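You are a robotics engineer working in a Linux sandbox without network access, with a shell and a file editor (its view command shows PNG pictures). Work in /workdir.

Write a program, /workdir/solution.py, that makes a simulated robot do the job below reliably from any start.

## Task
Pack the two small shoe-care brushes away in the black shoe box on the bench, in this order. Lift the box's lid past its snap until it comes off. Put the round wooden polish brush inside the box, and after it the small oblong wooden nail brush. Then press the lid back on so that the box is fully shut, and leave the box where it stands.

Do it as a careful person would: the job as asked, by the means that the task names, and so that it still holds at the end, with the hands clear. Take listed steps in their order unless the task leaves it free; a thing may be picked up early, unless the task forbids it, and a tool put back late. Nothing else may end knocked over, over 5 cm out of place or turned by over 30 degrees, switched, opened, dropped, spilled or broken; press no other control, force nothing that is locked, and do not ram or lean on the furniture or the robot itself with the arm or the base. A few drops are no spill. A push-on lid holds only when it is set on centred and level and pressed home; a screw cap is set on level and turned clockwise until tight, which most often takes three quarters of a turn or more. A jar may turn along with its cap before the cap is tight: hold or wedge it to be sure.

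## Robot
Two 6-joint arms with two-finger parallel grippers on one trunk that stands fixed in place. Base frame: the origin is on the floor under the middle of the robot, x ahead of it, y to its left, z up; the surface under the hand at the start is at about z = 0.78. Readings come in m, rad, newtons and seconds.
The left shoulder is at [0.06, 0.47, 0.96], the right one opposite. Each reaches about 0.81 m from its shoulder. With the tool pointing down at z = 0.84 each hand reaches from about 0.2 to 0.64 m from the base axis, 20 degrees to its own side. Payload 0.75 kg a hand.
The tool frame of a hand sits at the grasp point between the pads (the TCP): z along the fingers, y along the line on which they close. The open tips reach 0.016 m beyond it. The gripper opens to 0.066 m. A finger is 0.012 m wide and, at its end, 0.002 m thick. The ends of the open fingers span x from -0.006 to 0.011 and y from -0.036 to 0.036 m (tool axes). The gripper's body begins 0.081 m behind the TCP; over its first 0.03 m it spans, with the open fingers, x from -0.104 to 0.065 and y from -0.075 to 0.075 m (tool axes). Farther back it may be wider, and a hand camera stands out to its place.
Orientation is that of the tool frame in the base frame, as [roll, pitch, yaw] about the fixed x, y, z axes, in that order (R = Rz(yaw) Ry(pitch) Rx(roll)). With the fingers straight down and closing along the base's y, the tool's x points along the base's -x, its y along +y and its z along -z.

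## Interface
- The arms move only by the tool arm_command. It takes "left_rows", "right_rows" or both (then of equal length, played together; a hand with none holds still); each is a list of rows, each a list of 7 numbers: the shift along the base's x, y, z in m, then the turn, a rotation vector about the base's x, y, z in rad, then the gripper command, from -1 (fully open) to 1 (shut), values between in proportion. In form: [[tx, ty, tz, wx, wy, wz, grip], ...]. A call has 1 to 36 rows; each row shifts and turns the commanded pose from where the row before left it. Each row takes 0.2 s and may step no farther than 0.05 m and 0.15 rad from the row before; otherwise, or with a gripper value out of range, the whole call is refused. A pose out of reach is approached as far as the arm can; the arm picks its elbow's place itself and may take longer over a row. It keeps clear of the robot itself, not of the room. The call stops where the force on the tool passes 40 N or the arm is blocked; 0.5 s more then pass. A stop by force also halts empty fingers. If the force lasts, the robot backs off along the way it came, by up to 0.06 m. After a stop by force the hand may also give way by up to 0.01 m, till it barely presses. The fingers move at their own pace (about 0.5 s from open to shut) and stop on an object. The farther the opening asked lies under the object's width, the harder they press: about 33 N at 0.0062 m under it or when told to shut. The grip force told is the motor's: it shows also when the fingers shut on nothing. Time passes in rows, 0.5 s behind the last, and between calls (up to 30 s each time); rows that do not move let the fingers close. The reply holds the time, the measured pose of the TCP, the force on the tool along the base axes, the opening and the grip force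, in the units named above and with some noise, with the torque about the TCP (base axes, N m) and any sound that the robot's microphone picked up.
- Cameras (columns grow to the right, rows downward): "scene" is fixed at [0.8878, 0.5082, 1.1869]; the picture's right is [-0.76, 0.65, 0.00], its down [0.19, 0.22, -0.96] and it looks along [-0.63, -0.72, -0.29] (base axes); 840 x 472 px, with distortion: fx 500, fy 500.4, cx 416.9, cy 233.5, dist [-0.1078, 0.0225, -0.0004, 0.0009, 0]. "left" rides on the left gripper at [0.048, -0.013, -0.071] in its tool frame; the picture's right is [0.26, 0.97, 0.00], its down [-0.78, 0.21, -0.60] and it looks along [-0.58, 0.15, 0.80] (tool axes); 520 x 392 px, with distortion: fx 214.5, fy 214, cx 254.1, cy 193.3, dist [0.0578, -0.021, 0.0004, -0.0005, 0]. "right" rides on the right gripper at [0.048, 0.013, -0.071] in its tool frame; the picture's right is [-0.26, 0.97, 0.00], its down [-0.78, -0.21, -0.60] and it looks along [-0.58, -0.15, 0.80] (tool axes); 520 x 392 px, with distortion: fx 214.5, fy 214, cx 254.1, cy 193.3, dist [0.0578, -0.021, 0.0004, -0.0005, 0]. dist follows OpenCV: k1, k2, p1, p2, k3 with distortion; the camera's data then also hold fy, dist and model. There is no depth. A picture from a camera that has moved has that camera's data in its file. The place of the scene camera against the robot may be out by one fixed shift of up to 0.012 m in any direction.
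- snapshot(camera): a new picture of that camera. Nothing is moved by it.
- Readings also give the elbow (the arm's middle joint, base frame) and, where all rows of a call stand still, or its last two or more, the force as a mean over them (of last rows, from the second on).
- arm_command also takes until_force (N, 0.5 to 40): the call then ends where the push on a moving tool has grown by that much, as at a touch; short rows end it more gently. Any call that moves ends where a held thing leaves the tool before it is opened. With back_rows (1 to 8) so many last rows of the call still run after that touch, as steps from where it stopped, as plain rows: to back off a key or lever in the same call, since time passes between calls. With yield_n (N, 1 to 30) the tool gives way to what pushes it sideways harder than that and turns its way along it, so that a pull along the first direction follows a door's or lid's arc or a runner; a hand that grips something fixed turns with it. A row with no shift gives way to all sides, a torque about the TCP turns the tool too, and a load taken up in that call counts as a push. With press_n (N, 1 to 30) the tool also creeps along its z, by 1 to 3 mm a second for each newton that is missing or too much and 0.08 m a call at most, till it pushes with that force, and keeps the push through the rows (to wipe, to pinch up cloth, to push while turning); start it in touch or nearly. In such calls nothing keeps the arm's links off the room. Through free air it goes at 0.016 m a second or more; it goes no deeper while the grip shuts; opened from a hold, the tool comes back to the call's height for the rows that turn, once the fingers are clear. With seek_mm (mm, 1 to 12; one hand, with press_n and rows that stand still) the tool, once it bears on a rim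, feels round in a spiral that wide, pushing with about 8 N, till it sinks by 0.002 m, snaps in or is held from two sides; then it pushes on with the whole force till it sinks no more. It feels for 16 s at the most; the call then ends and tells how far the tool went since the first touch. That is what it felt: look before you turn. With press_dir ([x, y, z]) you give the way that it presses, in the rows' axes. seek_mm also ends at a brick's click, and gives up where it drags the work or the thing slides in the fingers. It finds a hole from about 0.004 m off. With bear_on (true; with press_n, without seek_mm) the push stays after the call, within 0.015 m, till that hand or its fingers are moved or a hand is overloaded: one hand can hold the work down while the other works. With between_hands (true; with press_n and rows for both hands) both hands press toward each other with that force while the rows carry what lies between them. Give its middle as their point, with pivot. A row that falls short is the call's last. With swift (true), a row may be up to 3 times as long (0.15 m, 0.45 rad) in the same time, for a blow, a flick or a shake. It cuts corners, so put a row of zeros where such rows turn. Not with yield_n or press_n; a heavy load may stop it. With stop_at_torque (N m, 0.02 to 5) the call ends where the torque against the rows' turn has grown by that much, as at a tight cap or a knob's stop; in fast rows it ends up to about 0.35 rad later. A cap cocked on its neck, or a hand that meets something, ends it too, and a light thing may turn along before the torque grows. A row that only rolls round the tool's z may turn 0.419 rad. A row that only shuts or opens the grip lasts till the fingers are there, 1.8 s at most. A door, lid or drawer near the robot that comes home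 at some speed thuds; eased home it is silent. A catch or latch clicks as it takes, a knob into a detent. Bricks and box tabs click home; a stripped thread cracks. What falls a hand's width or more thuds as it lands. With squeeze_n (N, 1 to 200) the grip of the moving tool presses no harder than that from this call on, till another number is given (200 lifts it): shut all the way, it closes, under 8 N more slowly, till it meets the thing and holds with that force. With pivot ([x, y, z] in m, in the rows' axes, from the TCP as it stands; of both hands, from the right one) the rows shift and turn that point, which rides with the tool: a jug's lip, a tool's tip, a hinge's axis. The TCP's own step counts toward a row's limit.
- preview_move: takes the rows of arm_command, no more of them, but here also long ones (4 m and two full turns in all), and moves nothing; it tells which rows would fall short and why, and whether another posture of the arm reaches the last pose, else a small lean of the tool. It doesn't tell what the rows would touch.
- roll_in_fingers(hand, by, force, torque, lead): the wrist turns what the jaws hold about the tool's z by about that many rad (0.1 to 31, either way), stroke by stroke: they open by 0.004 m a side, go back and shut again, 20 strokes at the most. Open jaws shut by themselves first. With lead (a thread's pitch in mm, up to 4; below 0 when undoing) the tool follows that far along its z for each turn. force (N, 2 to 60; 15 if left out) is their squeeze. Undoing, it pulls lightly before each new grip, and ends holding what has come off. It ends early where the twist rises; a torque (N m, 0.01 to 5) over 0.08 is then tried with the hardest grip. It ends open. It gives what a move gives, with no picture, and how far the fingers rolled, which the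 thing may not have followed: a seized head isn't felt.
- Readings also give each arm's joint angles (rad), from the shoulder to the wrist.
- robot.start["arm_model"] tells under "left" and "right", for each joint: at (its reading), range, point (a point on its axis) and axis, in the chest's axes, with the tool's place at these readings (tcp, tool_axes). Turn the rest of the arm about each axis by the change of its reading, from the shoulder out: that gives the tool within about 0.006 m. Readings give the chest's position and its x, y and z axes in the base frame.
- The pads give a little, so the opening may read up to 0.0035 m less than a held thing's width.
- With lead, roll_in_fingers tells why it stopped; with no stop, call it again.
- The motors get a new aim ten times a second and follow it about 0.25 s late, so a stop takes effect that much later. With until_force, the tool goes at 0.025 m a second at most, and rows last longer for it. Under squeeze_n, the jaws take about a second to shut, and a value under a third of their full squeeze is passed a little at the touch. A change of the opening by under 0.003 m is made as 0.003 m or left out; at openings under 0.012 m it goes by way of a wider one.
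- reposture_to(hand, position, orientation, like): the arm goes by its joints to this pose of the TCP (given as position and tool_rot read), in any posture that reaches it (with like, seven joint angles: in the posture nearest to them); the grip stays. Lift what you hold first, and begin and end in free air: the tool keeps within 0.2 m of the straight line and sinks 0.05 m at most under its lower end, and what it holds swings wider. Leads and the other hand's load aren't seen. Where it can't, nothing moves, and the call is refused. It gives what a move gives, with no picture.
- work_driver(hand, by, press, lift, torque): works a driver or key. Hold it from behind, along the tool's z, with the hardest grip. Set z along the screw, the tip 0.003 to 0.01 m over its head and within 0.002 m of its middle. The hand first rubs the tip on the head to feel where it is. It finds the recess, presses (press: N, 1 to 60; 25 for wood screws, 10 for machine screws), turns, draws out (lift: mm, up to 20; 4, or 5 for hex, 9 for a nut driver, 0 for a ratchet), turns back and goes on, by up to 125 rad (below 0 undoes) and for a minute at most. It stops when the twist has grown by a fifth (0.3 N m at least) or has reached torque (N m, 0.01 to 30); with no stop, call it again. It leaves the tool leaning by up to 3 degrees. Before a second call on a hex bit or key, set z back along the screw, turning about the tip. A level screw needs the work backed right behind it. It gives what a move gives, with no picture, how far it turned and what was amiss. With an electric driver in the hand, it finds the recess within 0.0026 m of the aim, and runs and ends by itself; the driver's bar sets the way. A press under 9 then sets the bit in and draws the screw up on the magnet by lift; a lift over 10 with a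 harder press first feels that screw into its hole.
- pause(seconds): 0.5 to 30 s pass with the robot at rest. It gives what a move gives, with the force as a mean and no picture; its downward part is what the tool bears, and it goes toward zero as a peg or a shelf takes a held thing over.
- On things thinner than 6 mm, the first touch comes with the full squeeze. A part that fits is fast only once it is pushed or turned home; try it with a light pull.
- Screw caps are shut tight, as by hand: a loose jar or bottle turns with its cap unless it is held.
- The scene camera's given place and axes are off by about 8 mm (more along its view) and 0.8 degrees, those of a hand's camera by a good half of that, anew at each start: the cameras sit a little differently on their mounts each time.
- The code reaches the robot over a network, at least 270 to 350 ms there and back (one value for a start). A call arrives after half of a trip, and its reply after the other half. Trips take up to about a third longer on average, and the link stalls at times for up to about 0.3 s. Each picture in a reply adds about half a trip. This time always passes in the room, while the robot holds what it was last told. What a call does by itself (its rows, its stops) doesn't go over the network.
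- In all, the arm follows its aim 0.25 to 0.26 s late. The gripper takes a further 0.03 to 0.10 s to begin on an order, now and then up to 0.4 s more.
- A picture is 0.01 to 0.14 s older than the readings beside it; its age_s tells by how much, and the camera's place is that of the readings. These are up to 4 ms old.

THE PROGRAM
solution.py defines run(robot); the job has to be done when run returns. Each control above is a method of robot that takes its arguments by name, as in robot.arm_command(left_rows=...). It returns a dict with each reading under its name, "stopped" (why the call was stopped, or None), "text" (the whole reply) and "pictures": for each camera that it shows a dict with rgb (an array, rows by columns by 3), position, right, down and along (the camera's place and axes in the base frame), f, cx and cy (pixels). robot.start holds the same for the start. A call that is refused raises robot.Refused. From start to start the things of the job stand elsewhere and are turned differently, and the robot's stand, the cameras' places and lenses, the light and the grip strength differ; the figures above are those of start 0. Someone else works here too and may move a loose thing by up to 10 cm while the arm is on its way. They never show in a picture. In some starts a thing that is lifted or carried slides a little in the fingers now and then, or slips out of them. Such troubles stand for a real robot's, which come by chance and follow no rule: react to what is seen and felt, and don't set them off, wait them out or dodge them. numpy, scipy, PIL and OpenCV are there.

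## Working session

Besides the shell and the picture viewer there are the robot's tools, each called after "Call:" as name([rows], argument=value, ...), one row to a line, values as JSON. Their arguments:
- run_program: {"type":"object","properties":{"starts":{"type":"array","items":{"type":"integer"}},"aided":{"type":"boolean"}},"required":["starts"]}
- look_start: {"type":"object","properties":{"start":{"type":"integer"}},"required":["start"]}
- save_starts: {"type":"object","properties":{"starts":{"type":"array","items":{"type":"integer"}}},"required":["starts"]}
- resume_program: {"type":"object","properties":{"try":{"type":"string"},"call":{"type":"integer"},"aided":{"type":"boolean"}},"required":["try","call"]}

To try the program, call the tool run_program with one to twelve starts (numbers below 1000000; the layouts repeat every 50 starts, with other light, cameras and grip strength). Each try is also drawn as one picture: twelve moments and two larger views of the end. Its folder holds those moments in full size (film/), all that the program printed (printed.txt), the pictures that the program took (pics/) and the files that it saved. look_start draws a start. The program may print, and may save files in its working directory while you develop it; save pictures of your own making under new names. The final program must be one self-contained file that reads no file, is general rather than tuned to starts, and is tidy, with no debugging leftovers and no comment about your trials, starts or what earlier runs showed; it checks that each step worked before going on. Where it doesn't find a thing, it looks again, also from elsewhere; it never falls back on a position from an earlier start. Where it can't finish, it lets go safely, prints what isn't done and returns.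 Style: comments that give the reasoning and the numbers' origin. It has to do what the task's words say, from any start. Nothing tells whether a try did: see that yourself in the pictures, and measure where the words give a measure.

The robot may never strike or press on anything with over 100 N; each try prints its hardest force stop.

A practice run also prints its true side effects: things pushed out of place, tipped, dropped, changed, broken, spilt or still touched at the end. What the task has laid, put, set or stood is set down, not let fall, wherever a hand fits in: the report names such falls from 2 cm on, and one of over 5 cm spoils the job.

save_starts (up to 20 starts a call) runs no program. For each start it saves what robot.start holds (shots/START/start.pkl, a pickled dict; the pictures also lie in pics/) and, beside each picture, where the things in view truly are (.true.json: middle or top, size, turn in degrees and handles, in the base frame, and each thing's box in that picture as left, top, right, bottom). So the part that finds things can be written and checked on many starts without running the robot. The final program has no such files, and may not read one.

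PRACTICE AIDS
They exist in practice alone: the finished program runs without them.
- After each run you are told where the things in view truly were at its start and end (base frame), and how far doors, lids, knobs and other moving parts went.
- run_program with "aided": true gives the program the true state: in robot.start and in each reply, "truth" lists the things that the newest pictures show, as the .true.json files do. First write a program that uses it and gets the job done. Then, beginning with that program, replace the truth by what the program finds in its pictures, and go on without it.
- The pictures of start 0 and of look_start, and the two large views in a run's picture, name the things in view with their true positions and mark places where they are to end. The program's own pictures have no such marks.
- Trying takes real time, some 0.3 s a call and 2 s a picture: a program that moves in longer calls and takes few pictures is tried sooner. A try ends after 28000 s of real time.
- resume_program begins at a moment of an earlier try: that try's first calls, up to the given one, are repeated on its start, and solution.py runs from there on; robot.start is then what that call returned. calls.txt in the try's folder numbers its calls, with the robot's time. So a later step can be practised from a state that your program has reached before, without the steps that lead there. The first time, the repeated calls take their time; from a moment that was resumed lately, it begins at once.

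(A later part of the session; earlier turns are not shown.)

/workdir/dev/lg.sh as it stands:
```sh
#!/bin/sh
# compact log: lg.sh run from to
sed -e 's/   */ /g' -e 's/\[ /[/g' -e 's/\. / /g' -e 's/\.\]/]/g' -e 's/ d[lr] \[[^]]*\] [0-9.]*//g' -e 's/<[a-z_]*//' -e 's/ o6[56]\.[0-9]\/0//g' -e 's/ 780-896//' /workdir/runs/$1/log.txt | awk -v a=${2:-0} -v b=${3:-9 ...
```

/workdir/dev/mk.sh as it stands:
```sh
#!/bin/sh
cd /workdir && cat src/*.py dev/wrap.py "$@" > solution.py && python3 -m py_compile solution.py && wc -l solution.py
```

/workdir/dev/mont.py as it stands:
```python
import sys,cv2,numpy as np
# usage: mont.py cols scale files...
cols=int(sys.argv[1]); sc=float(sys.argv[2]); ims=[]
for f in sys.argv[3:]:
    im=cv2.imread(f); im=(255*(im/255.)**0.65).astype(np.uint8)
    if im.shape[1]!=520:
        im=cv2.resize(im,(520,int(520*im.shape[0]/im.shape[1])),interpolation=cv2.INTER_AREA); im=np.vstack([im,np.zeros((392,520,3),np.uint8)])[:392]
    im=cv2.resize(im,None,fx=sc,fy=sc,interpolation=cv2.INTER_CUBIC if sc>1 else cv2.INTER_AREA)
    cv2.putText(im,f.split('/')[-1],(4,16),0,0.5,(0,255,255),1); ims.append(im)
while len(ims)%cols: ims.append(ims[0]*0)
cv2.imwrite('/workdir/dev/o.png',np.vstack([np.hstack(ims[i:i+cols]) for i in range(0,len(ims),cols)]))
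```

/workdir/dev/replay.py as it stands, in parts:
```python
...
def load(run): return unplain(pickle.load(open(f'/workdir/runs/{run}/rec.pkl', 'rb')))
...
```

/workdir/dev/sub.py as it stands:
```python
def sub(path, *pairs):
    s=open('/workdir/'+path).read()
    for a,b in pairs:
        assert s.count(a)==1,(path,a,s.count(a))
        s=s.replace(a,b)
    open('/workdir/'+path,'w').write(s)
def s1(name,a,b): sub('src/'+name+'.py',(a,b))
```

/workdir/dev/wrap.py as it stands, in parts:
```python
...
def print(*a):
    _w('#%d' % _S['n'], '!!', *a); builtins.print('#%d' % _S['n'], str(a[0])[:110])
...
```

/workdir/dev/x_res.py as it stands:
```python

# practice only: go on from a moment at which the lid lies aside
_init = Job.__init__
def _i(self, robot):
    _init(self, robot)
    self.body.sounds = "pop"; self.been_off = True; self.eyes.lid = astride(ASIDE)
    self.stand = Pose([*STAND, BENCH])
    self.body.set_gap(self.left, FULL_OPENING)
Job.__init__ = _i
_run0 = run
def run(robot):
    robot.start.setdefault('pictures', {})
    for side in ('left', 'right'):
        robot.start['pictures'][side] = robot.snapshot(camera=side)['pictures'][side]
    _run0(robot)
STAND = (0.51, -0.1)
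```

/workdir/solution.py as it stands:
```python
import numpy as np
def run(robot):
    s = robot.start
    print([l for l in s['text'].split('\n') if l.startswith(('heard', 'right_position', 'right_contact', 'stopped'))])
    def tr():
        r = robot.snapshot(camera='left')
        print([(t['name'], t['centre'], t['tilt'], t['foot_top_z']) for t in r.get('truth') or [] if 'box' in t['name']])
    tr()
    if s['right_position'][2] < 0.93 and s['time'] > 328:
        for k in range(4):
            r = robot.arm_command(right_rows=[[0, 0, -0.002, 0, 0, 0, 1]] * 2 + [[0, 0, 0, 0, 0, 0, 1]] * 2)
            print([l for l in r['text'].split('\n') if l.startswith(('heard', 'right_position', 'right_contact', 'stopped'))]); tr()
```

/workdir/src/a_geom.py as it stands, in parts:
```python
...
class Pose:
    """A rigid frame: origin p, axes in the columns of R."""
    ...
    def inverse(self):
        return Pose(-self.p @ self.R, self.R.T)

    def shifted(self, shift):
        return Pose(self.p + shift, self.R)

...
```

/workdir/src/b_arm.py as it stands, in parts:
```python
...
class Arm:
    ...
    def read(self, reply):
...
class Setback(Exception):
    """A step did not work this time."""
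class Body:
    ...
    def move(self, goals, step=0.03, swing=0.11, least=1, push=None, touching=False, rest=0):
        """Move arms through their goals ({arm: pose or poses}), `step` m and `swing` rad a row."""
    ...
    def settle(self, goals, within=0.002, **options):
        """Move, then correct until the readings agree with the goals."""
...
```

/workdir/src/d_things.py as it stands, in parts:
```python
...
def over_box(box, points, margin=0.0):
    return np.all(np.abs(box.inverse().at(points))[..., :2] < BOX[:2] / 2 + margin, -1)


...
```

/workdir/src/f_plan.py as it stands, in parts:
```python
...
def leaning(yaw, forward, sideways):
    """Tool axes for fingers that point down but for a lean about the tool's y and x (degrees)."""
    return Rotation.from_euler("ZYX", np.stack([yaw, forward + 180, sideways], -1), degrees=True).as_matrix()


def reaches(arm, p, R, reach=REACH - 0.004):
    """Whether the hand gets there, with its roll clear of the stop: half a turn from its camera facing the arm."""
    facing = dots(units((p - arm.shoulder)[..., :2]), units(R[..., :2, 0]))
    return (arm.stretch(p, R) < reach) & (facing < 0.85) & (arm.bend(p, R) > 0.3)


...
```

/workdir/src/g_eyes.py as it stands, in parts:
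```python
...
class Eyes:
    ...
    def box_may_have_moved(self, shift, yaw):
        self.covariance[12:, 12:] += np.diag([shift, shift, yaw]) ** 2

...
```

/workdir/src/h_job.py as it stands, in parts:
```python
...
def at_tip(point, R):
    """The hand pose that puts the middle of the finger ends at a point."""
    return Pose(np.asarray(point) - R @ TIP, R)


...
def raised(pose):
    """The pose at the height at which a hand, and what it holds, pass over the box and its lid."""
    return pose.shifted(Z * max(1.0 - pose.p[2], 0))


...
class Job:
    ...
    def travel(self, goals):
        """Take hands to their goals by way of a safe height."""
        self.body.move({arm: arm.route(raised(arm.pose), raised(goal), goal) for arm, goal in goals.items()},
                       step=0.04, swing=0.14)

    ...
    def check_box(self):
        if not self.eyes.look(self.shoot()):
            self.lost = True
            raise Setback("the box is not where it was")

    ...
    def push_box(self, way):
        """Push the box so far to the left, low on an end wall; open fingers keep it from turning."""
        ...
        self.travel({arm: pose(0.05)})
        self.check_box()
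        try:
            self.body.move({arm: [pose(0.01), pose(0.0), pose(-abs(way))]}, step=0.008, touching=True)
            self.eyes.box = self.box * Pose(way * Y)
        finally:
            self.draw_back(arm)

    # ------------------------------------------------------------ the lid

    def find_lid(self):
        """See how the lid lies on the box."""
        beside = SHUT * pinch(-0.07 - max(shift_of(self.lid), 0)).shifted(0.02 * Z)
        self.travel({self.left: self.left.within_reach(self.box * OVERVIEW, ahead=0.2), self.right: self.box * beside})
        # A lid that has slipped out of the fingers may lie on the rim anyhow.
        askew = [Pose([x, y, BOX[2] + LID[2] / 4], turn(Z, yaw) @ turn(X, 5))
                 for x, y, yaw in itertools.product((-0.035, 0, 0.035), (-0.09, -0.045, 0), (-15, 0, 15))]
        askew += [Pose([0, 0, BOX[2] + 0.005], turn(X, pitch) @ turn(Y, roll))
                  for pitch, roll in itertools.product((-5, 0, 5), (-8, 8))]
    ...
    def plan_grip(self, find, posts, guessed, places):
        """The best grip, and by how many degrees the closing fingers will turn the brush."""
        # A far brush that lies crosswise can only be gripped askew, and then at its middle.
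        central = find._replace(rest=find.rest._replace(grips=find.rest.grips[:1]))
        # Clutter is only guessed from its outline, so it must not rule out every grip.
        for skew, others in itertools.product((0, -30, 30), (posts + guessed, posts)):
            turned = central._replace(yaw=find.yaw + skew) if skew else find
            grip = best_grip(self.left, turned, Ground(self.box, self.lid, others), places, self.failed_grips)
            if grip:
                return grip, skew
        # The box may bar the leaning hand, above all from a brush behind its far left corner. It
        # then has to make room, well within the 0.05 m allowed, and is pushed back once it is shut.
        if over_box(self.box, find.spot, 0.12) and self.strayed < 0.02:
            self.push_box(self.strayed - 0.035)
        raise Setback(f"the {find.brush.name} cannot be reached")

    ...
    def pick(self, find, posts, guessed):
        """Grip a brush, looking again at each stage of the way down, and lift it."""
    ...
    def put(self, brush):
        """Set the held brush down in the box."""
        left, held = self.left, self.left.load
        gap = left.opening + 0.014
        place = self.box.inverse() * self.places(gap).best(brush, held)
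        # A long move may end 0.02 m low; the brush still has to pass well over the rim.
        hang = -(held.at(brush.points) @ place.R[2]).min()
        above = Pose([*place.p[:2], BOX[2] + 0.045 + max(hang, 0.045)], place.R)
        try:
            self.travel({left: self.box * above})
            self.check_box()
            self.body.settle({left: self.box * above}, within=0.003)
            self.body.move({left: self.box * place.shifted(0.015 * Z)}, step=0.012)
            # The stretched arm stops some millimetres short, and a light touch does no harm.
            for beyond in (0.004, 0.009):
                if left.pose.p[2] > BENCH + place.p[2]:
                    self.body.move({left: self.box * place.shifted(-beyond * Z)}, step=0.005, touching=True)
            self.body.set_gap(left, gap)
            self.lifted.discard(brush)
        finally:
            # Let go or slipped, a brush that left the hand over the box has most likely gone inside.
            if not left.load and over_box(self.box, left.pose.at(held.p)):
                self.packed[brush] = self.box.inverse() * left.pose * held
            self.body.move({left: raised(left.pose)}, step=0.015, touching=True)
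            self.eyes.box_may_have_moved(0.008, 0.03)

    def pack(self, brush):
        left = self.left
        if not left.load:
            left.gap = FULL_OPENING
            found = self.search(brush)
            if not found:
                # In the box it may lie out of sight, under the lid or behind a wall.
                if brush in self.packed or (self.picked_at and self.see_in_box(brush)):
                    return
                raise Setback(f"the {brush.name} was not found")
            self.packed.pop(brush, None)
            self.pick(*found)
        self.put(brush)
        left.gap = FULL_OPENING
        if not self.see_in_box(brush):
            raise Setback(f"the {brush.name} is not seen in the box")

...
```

View /workdir/runs/060_start4026/film.png

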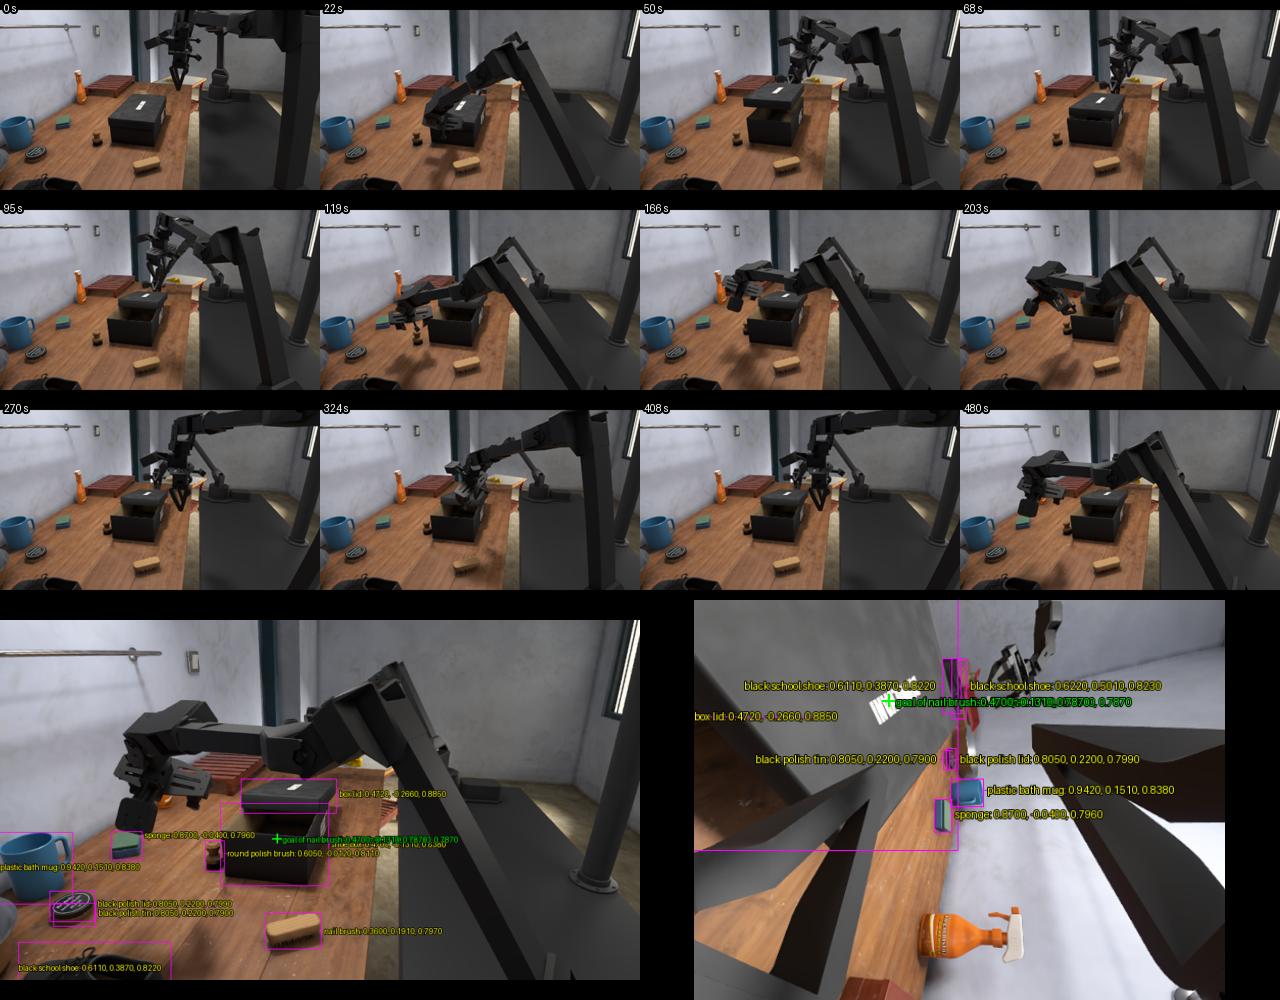

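```bash
cd /workdir; python3 - <<'EOF'
import glob,json,numpy as np,collections
S=collections.defaultdict(list)
for d in glob.glob('/workdir/shots/*'):
    T=[]
    for f in glob.glob(d+'/pics/*.true.json'):
        x=json.load(open(f)); T+=x if isinstance(x,list) else x['things']
    b=[t for t in T if t['name']=='shoe box']
    if not b: continue
    for t in T:
        if 'centre' in t: S[t['name']].append(np.array(t['centre'])[:2]-b[0]['centre'][:2])
for n,v in S.items():
    v=np.array(v); print('%-28s'%n,len(v),'x',v[:,0].min().round(2),v[:,0].max().round(2),'y',v[:,1].min().round(2),v[:,1].max().round(2))
EOF
cat > /tmp/ed.py <<'EOF'
from sub import s1 as sub
sub('h_job', '''        # The box may bar the leaning hand, above all from a brush behind its far left corner. It
        # then has to make room, well within the 0.05 m allowed, and is pushed back once it is shut.
        if over_box(self.box, find.spot, 0.12) and self.strayed < 0.02:
            self.push_box(self.strayed - 0.035)
''', '''        if over_box(self.box, find.spot, 0.12):
            self.make_room(find.spot)
''')
sub('h_job', '''    # ------------------------------------------------------------ the lid

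''', '''    def make_room(self, spot):
        """Push the open box to the right for a while, from before a brush that is out of reach behind it.

        The leaning hand needs the box's left end 0.05 m past the brush. Another 0.15 m to the
        right of the lid's end the bench is still bare.
        """
        way = max(min(self.box.inverse().at(spot)[1] - BOX[1] / 2 - 0.05, -0.03), self.strayed - 0.15)
        if way < -0.015:
            self.body.move({self.right: raised(self.right.pose)})
            self.push_box(way)

    def bring_box_back(self):
        """Push the open box back to the left, while the left hand waits aside with its brush.

        The lid hangs over the right wall, so the right hand pushes on the inside of the left one.
        It comes in steeply, to keep its camera off the lid, and leans more as it reaches out.
        """
        right, waiting = self.right, raised(self.right.pose)

        def pose(gap, height=0.095, lean=20):
            return self.box * at_tip([0, BOX[1] / 2 - WALL - gap, height], leaning(50, -lean, 0))

        # What is beyond the arm's reach is made up once the box is shut.
        ends = {way: pose(-way, lean=30) for way in np.arange(self.strayed, 0.02, -0.005)}
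        way = next((way for way, end in ends.items() if reaches(right, end.p, end.R)), None)
        if way is None:
            return
        self.travel({self.left: self.stand * Pose([-0.08, 0.38, 0.16], DOWN)})
        try:
            self.travel({right: pose(0.016, 0.19)})
            self.check_box()
            right.gap = 0.0
            self.body.settle({right: pose(0.016, 0.135)}, step=0.015)
            self.body.move({right: [pose(0.016), pose(0.0), pose(-way, lean=30)]}, step=0.008, touching=True)
            self.eyes.box = self.box * Pose(way * Y)
        finally:
            off_wall = right.pose.shifted(0.005 * (Z - self.box.R[:, 1]))
            self.body.move({right: [off_wall, raised(off_wall)]}, step=0.012, touching=True)
            self.eyes.box_may_have_moved(0.01, 0.06)
            right.gap = FULL_OPENING
            self.travel({right: waiting})

    # ------------------------------------------------------------ the lid

''')
sub('h_job', '''        left, held = self.left, self.left.load
        gap =''', '''        left, held = self.left, self.left.load
        if not held:
            raise Setback(f"the {brush.name} has slipped out")
        gap =''')
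sub('h_job', '''            self.pick(*found)
        self.put(brush)
''', '''            self.pick(*found)
        self.bring_box_back()
        self.put(brush)
''')
EOF
cd dev; PYTHONPATH=. python3 /tmp/ed.py; cd ..; sed -i 's/^STAND = .*/STAND = (0.46, -0.1)/' dev/x_res.py; sh dev/mk.sh dev/x_res.py
```

```text
shoe box                     300 x 0.0 0.0 y 0.0 0.0
round polish brush           300 x 0.02 0.19 y 0.2 0.37
nail brush                   300 x -0.19 0.07 y 0.17 0.37
box lid                      300 x 0.0 0.0 y 0.0 0.0
left bench drawer            15 x -0.01 -0.01 y 0.25 0.25
black school shoe            12 x 0.15 0.15 y 0.49 0.49
crumb of dried mud           9 x 0.05 0.07 y -0.75 -0.67
2008 solution.py
```

Call:
resume_program(try="060_start4026", call=72, aided=true)

```text
start 4026: the program ran to its end; ended at 434 s after 124 calls; force stops 0; side effects: none; picture: runs/063_start4026/film.png
truly, at the start (base frame, m): shoe box middle [0.46, -0.1, 0.838], turned -90.0 degrees; round polish brush middle [0.608, 0.08, 0.811], turned -22.0 degrees; nail brush middle [0.36, 0.191, 0.797], turned -147.0 degrees; box lid middle [0.46, -0.1, 0.882], turned -90.0 degrees
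truly, at the end (base frame, m): shoe box middle [0.47, -0.087, 0.838], turned -89.0 degrees; box lid middle [0.47, -0.087, 0.882], turned -89.0 degrees
truly, parts that move: left bench drawer slides from 0 (shut) to 320 (open) mm: 0 at the start, 0 to 0 on the way, 0 at the end
#33 Setback: the round polish brush cannot be reached
#122 Done.
```

```bash
cd /workdir; sh dev/lg.sh 063_start4026 26 72 150 | grep -v -e "   sight" -e " sight " -e mount -e brushes | sed -e 's/ round\[[^]]*\]//' | cut -c1-150 | head -60
```

```text
#27 204s make_room R[468 -485 1000] F[-2 2 -8] | 
#28 212s travel L[472 109 917] F[2 -1 6] | 
#31 219s push_box L[463 -63 859] F[-18 18 2] | lid[474 -360 885 y-89 t11 838-932] box[472 -224 838 y-89 t0]
#31 miss [3 -2 3] [0.8 -0.9 0.1]
#32 221s draw_back L[461 -47 850] F[21 -18 -7] | lid[474 -361 885 y-89 t11 838-932]
#32 miss [3 -1 9] [0.4 -0.8 0.3]
#33 222s draw_back L[462 -1 842] F[18 -14 -8] | 
#33 miss [0 -1 8] [0.5 -0.6 -0 ]
#33 !! Setback: the round polish brush cannot be reached
#34 228s travel L[247 196 1047] F[10 -11 2] | 
#36 233s travel L[396 152 977] F[2 -2 6] | 
#38 240s travel L[486 35 970] F[-12 14 -4] | 
#40 246s travel L[528 55 973] F[6 -4 5] | 
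#42 253s travel L[564 8 894] F[4 0 5] | 
#44 255s pick L[583 -8 873] F[-20 16 2] | 
#46 258s pick L[599 -19 834] F[4 -4 5] o56.8/0 | 
#47 259s pick L[596 -18 828] F[-21 18 4] o56.8/0 | 
#48 260s pick L[596 -18 829] F[-22 19 6] o56.8/0 | 
#49 261s pick L[598 -18 831] F[-17 16 5] o56.8/0 | 
#50 263s pick L[599 -18 831] F[-19 15 6] o29.3/25 | 
#51 264s pick L[595 -15 853] F[0 1 -9] o29.3/25 |
#52 269s travel L[387 284 954] F[1 -1 5] o29.3/25 |
#53 273s travel R[465 -94 981] F[3 2 7] |
#56 276s bring_box_back R[466 -94 930] F[3 3 6] o0.0/19 | 
#57 277s bring_box_back R[465 -93 930] F[13 10 0] o0.0/19 | 
#58 282s bring_box_back R[465 49 891] F[-15 -23 -1] o0.0/20 | lid[471 -229 885 y-89 t11 837-932] box[470 -93 838 y-89 t0] round[371 287 935 y30 t47 89
#58 miss [-1 2 0] [0.3 0.1 0.3]
#59 285s bring_box_back R[466 44 995] F[0 -2 -9] o0.0/20 | lid[471 -229 885 y-89 t11 838-932] box[470 -92 838 y-89 t0] round[371 287 935 y30 t47 893-9
#59 miss [-1 -1 5] [-4.2 3.2 -0.4]
#60 289s travel R[471 -486 1011] F[-14 8 0] |
#60 place hand [483 -45 845] brush [488 -40 826] tilt 30 stretch 0.586
#61 296s travel L[480 -46 987] F[-19 22 -6] o29.3/25 |
#64 298s put L[480 -48 990] F[18 -18 1] o29.3/25 |
#65 299s put L[480 -49 991] F[23 -24 4] o29.3/25 |
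#66 300s put L[479 -49 995] F[22 -24 3] o29.3/25 |
#67 303s put L[479 -46 864] F[-21 23 -1] o29.3/25 |
#68 305s put L[480 -49 845] F[-13 14 2] o29.3/25 |
#68 miss [0 1 -4] [0.7 0.1 -0.5]
#69 306s put L[481 -50 842] F[4 -6 5] o29.3/25 |
#69 miss [-2 2 -6] [0.9 0.6 0.2]
#70 308s put L[481 -48 839] F[-21 23 1] o43.3/0 |
#71 311s put L[481 -51 997] F[22 -22 4] o43.3/0 | 
#71 miss [-1 3 3] [11.5 8.2 -1.1]
#72 313s travel L[406 -6 976] F[7 -12 4] | 
end lid[470 -87 882 y-89 t0 864-900] box[470 -87 838 y-89 t0] nail[445 2 801 y-86 t0 784-818]
```

View /workdir/runs/063_start4026/film.png

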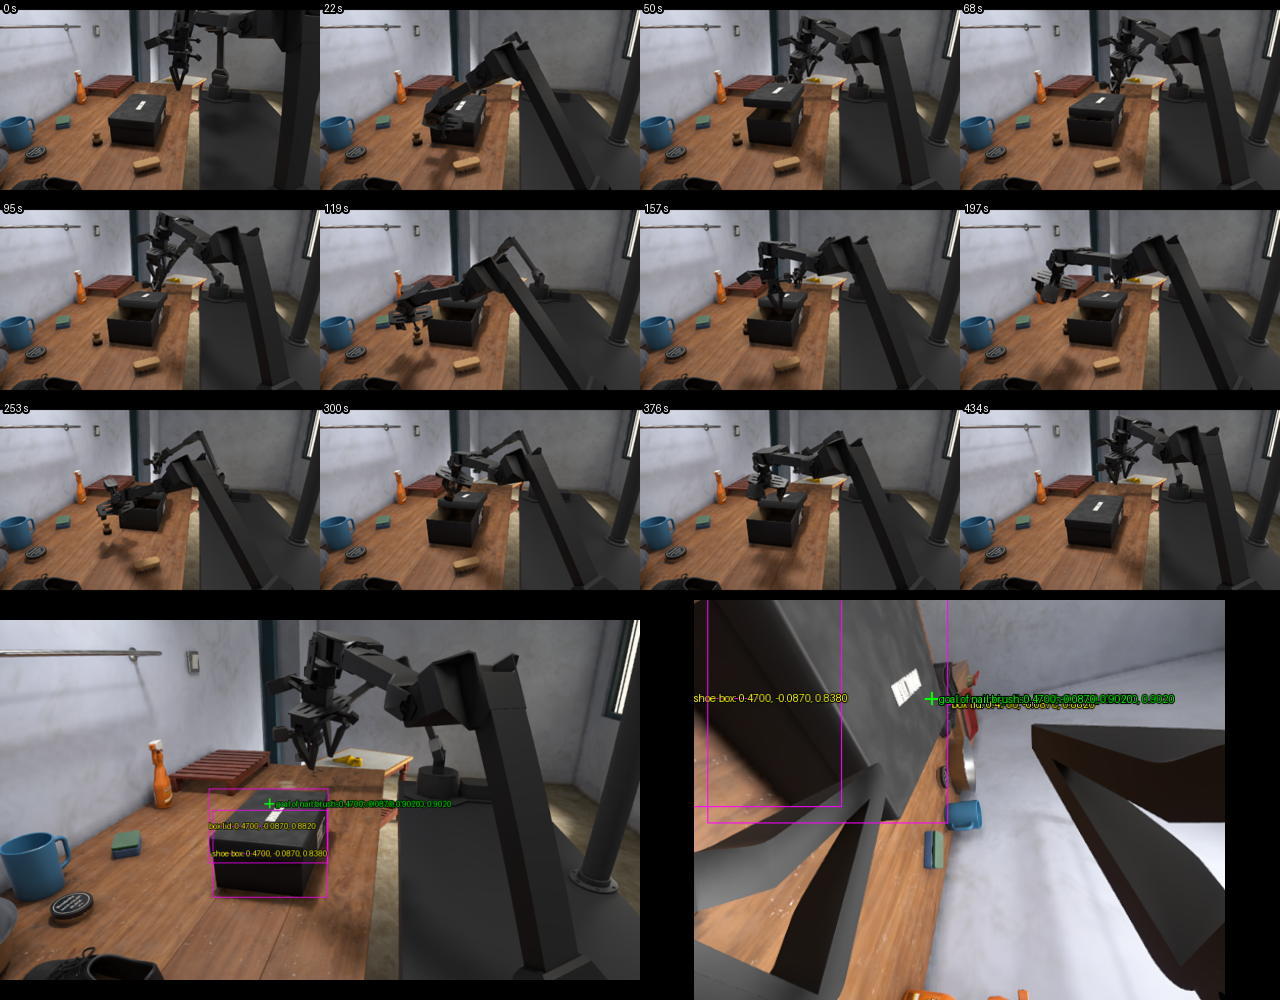

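```bash
cd /workdir; sed -i 's/^STAND = .*/STAND = (0.51, -0.15)/' dev/x_res.py; sh dev/mk.sh dev/x_res.py
```

```text
2008 solution.py
```

Call:
resume_program(try="059_start4014", call=79, aided=true)

```text
start 4014: the program ran to its end; ended at 524 s after 154 calls; force stops 0; side effects: round polish brush was let fall 3 cm into its place; picture: runs/064_start4014/film.png
truly, at the start (base frame, m): shoe box middle [0.51, -0.15, 0.838], turned -90.0 degrees; round polish brush middle [0.605, 0.058, 0.811], turned 24.0 degrees; nail brush middle [0.572, 0.17, 0.797], turned -169.0 degrees; box lid middle [0.51, -0.15, 0.882], turned -90.0 degrees
truly, at the end (base frame, m): shoe box middle [0.51, -0.145, 0.838], turned -90.0 degrees; box lid middle [0.51, -0.145, 0.882], turned -90.0 degrees
truly, parts that move: left bench drawer slides from 0 (shut) to 320 (open) mm: 0 at the start, 0 to 0 on the way, 0 at the end
#17 Setback: the round polish brush is not where it was
#30 Setback: the round polish brush cannot be reached
#38 Setback: the round polish brush is not where it was
#48 Setback: the round polish brush is not where it was
#56 Setback: the round polish brush is not where it was
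#101 Setback: stopped in row 5 (left hand): the held thing left the tool
#107 Setback: the nail brush is not where it was
#152 Done.
```

```bash
cd /workdir; sh dev/lg.sh 064_start4014 12 82 130 | grep -v -e " sight " -e mount -e " miss " -e draw_back | cut -c1-130 | head -72; grep -m1 -o "round\[[^]]*\]" runs/064_start4014/log.txt; python3 dev/mont.py 3 0.8 runs/064_start4014/v0{17,38,48,56,64,66}_*brush.jpg
```

```text
#12 170s travel L[604 110 976] F[4 -1 6] | 
#13 brushes roun0 [672 38 780] y-5 s0.96 v1.00
#14 176s travel L[641 72 890] F[4 -2 5] | 
#15 brushes~ roun0 [675 38 780] y-10 s0.58 v0.95
#16 178s pick L[654 52 869] F[-22 16 2] | 
#17 brushes~ roun0 [671 40 781] y-12 s0.34 v0.86
#17 !! Setback: the round polish brush is not where it was
#18 184s travel L[249 199 1052] F[8 -12 4] | 
#19 brushes roun0 [538 170 780] y-8 s0.78 v1.00 roun0 [675 42 780] y10 s0.76 v0.95
#20 190s travel L[605 122 971] F[-2 1 4] | 
#21 brushes roun0 [672 39 780] y6 s0.93 v1.00
#22 196s travel L[640 72 892] F[5 0 5] | 
#23 brushes~ roun0 [675 36 780] y10 s0.58 v0.96
#24 199s make_room R[499 -526 996] F[0 1 -9] | 
#25 203s travel L[511 61 914] F[4 -1 5] | 
#28 208s push_box L[504 -15 862] F[-21 15 2] | lid[512 -315 885 y-91 t11 838-932] box[515 -180 838 y-91 t0]
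#30 !! Setback: the round polish brush cannot be reached
#31 217s travel L[248 202 1050] F[9 -11 3] | 
#32 brushes nail0 [571 169 780] y10 s1.07 v1.00 roun0 [681 40 780] y-5 s0.59 v0.73
#33 223s travel L[613 119 978] F[5 -3 5] | 
#34 brushes roun0 [671 39 780] y6 s0.94 v1.00
#35 229s travel L[632 63 886] F[5 -2 5] | 
#36 brushes~ roun0 [678 38 780] y6 s0.67 v0.98
#37 232s pick L[656 56 870] F[-23 15 2] | 
#38 brushes~ roun0 [673 36 782] y5 s0.34 v0.92
#38 !! Setback: the round polish brush is not where it was
#39 237s travel L[246 200 1049] F[9 -11 5] | 
#40 brushes nail0 [571 169 780] y10 s1.06 v1.00
#41 243s travel L[493 178 980] F[3 -2 6] | 
#42 brushes nail0 [566 167 780] y10 s1.10 v1.00 roun0 [675 39 780] y4 s0.89 v1.00
#43 248s travel L[602 115 974] F[-9 4 1] | 
#44 brushes roun0 [670 40 780] y-5 s0.95 v1.00
#45 254s travel L[633 66 888] F[5 -2 4] | 
#46 brushes~ roun0 [677 37 780] y3 s0.58 v0.96
#47 257s pick L[654 50 872] F[-16 10 3] | 
#48 brushes~ roun0 [671 38 782] y10 s0.39 v0.84
#48 !! Setback: the round polish brush is not where it was
#49 262s travel L[250 198 1052] F[9 -11 3] | 
#50 brushes nail0 [571 171 780] y10 s1.05 v1.00 roun0 [678 44 780] y-12 s0.84 v1.00
#51 268s travel L[608 121 978] F[4 -2 7] | 
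#52 brushes roun0 [671 39 780] y8 s0.92 v1.00
#53 275s travel L[632 64 888] F[4 -3 6] | 
#54 brushes~ roun0 [677 38 780] y4 s0.59 v0.97
#55 278s pick L[653 50 868] F[-22 15 2] | 
#56 brushes~ roun0 [674 37 781] y12 s0.35 v0.92
#56 !! Setback: the round polish brush is not where it was
#57 283s travel L[250 199 1051] F[9 -10 4] | 
#58 brushes roun0 [543 170 780] y-11 s0.76 v1.00 roun0 [679 43 780] y-2 s0.83 v1.00
#59 288s travel L[483 129 980] F[2 -4 6] | 
#60 brushes nail0 [569 171 780] y12 s1.13 v1.00 roun0 [677 41 780] y-5 s0.61 v0.45
#61 296s travel L[608 119 975] F[5 -2 6] | 
#62 brushes roun0 [670 40 780] y8 s0.93 v1.00
#63 303s travel L[633 66 884] F[5 -3 6] | 
#64 brushes~ roun0 [673 40 780] y20 s0.67 v0.97
#65 305s pick L[653 57 869] F[-23 15 2] | 
#66 brushes~ roun0 [676 37 781] y12 s0.57 v0.96
#67 308s pick L[670 43 833] F[-25 18 5] o56.9/0 | 
#68 309s pick L[673 40 840] F[-18 13 4] o56.9/0 | 
#69 311s pick L[673 40 841] F[0 -1 2] o28.9/33 | round[678 45 811 y24 t1 780-843]
#70 312s pick L[673 41 874] F[6 -3 -7] o28.9/33 | round[678 46 845 y24 t0 813-876]
#71 317s travel L[432 224 950] F[2 -2 5] o28.9/33 | round[418 226 934 y59 t50 891-977]
#72 321s travel R[507 -48 984] F[-18 -18 -5] | round[418 227 932 y59 t50 888-975]
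#75 324s bring_box_back R[507 -47 931] F[-5 -3 3] o0.0/26 | round[417 227 931 y59 t50 888-974]
#76 327s bring_box_back R[507 -2 886] F[22 21 -2] o0.0/26 | lid[512 -281 885 y-91 t11 837-932] box[514 -142 838 y-91 t0] round[417
#77 330s bring_box_back R[509 -7 999] F[20 20 4] o0.0/26 | round[417 227 930 y59 t50 887-973]
#78 335s travel R[499 -528 1011] F[-17 11 0] | round[417 227 929 y59 t50 886-973]
#78 place hand [470 -73 871] brush [461 -69 845] tilt 23 stretch 0.592
#79 340s travel L[467 -71 1003] F[-15 21 -5] o28.8/33 | round[469 -68 974 y14 t9 939-1009]
#82 342s put L[467 -71 1004] F[-7 7 -8] o28.8/33 | round[469 -64 981 y14 t10 945-1017]
end lid[510 -145 882 y-90 t0 864-900] box[510 -145 838 y-90 t0] round[452 -47 815 y16 t0 784-846] nail[503 -67 801 y68 t78 780-823
round[677 44 811 y24 t0 780-842]
```

View /workdir/dev/o.png

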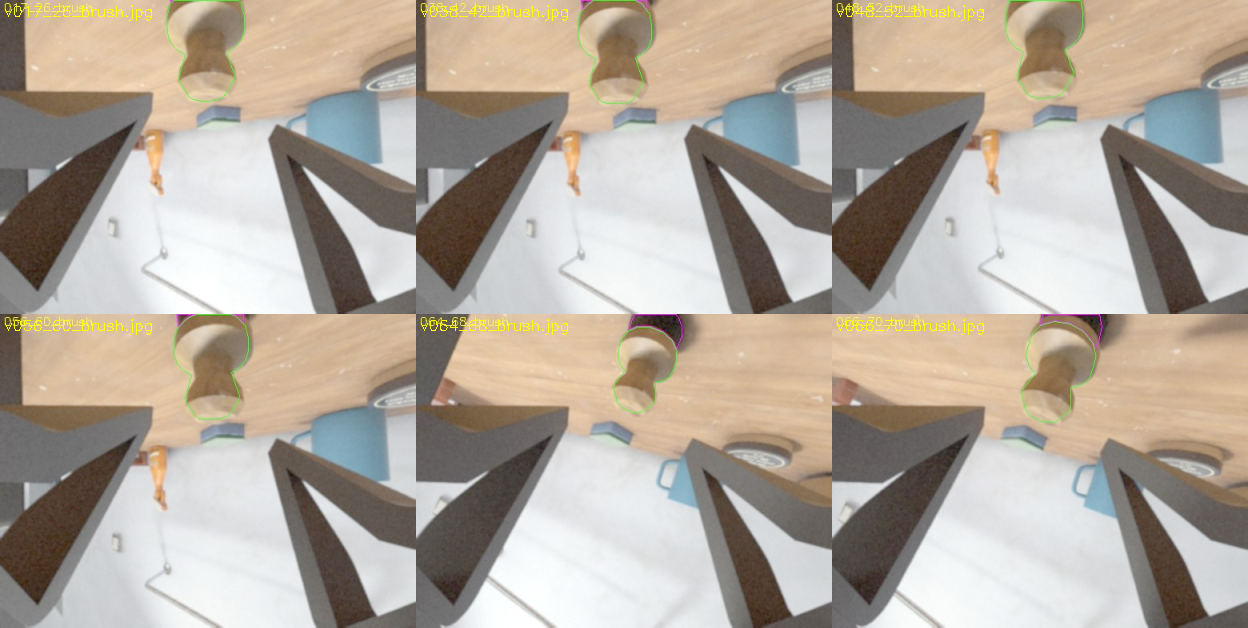

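```bash
cd /workdir; python3 - <<'EOF'
import re,glob,numpy as np
for f in sorted(glob.glob('/workdir/runs/0[2-6]*/log.txt')):
    if int(f.split('/')[-2][:3])<26: continue
    L=open(f).read().split('\n'); prev={}
    for i,l in enumerate(L):
        if 'brushes' not in l: continue
        F=re.findall(r'(roun|nail)\d \[ *(-?\d+)\.? +(-?\d+)\.? +-?\d+\.?\] y-?\d+ s(-?[\d.]+) v([\d.]+)',l)
        if 'brushes~' in l and F and i+1<len(L) and 'not where' in L[i+1] and F[0][0] in prev:
            n,x,y,s,v=F[0]; print(f.split('/')[-2][4:],n,s,v,'d%.0f'%np.hypot(int(x)-prev[n][0],int(y)-prev[n][1]),end=' | ')
        for n,x,y,s,v in F[::-1]: prev[n]=(int(x),int(y))
EOF
```

```text
start103 roun 0.19 0.85 d32 | start15 roun 0.17 0.97 d26 | start105 roun 0.13 1.00 d28 | start119 roun 0.20 0.98 d27 | start154 roun 0.15 0.80 d43 | start203 nail 0.75 0.56 d49 | start251 nail 0.91 1.00 d45 | start258 roun 0.89 1.00 d54 | start200 roun 0.19 1.00 d22 | start207 roun 0.93 1.00 d39 | start208 roun 0.23 1.00 d18 | start208 roun 0.55 0.98 d1 | start208 roun 0.50 0.96 d0 | start212 roun 0.41 1.00 d11 | start215 roun 0.19 1.00 d47 | start216 roun 0.15 1.00 d16 | start207 nail 0.92 0.81 d28 | start1019 nail 0.18 1.00 d37 | start1020 roun 0.23 1.00 d23 | start1049 roun 0.16 1.00 d20 | start44 nail 0.37 1.00 d29 | start49 roun 0.28 1.00 d14 | start119 nail 0.24 1.00 d32 | start2022 nail 0.53 0.69 d39 | start2022 nail 0.57 0.50 d17 | start4014 roun 0.34 0.86 d4 | start4014 roun 0.34 0.92 d5 | start4014 roun 0.39 0.84 d6 | start4014 roun 0.35 0.92 d3 | start4014 nail 0.23 1.00 d14 | 
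```

```bash
cd /workdir; ls; ls src; wc -l src/*.py; grep -n "0.47" -n src/*.py
```

```text
__pycache__
dev
log.txt
old
pics
runs
shots
solution.py
src
start0
a_geom.py
b_arm.py
c_view.py
d_things.py
e_brush.py
f_plan.py
g_eyes.py
h_job.py
   87 src/a_geom.py
  243 src/b_arm.py
  257 src/c_view.py
   65 src/d_things.py
  179 src/e_brush.py
  185 src/f_plan.py
  215 src/g_eyes.py
  641 src/h_job.py
 1872 total
src/h_job.py:527:        if new.score < 0.47 * max(new.visible(view), 0.5) or np.linalg.norm(shift) > 0.015:
```

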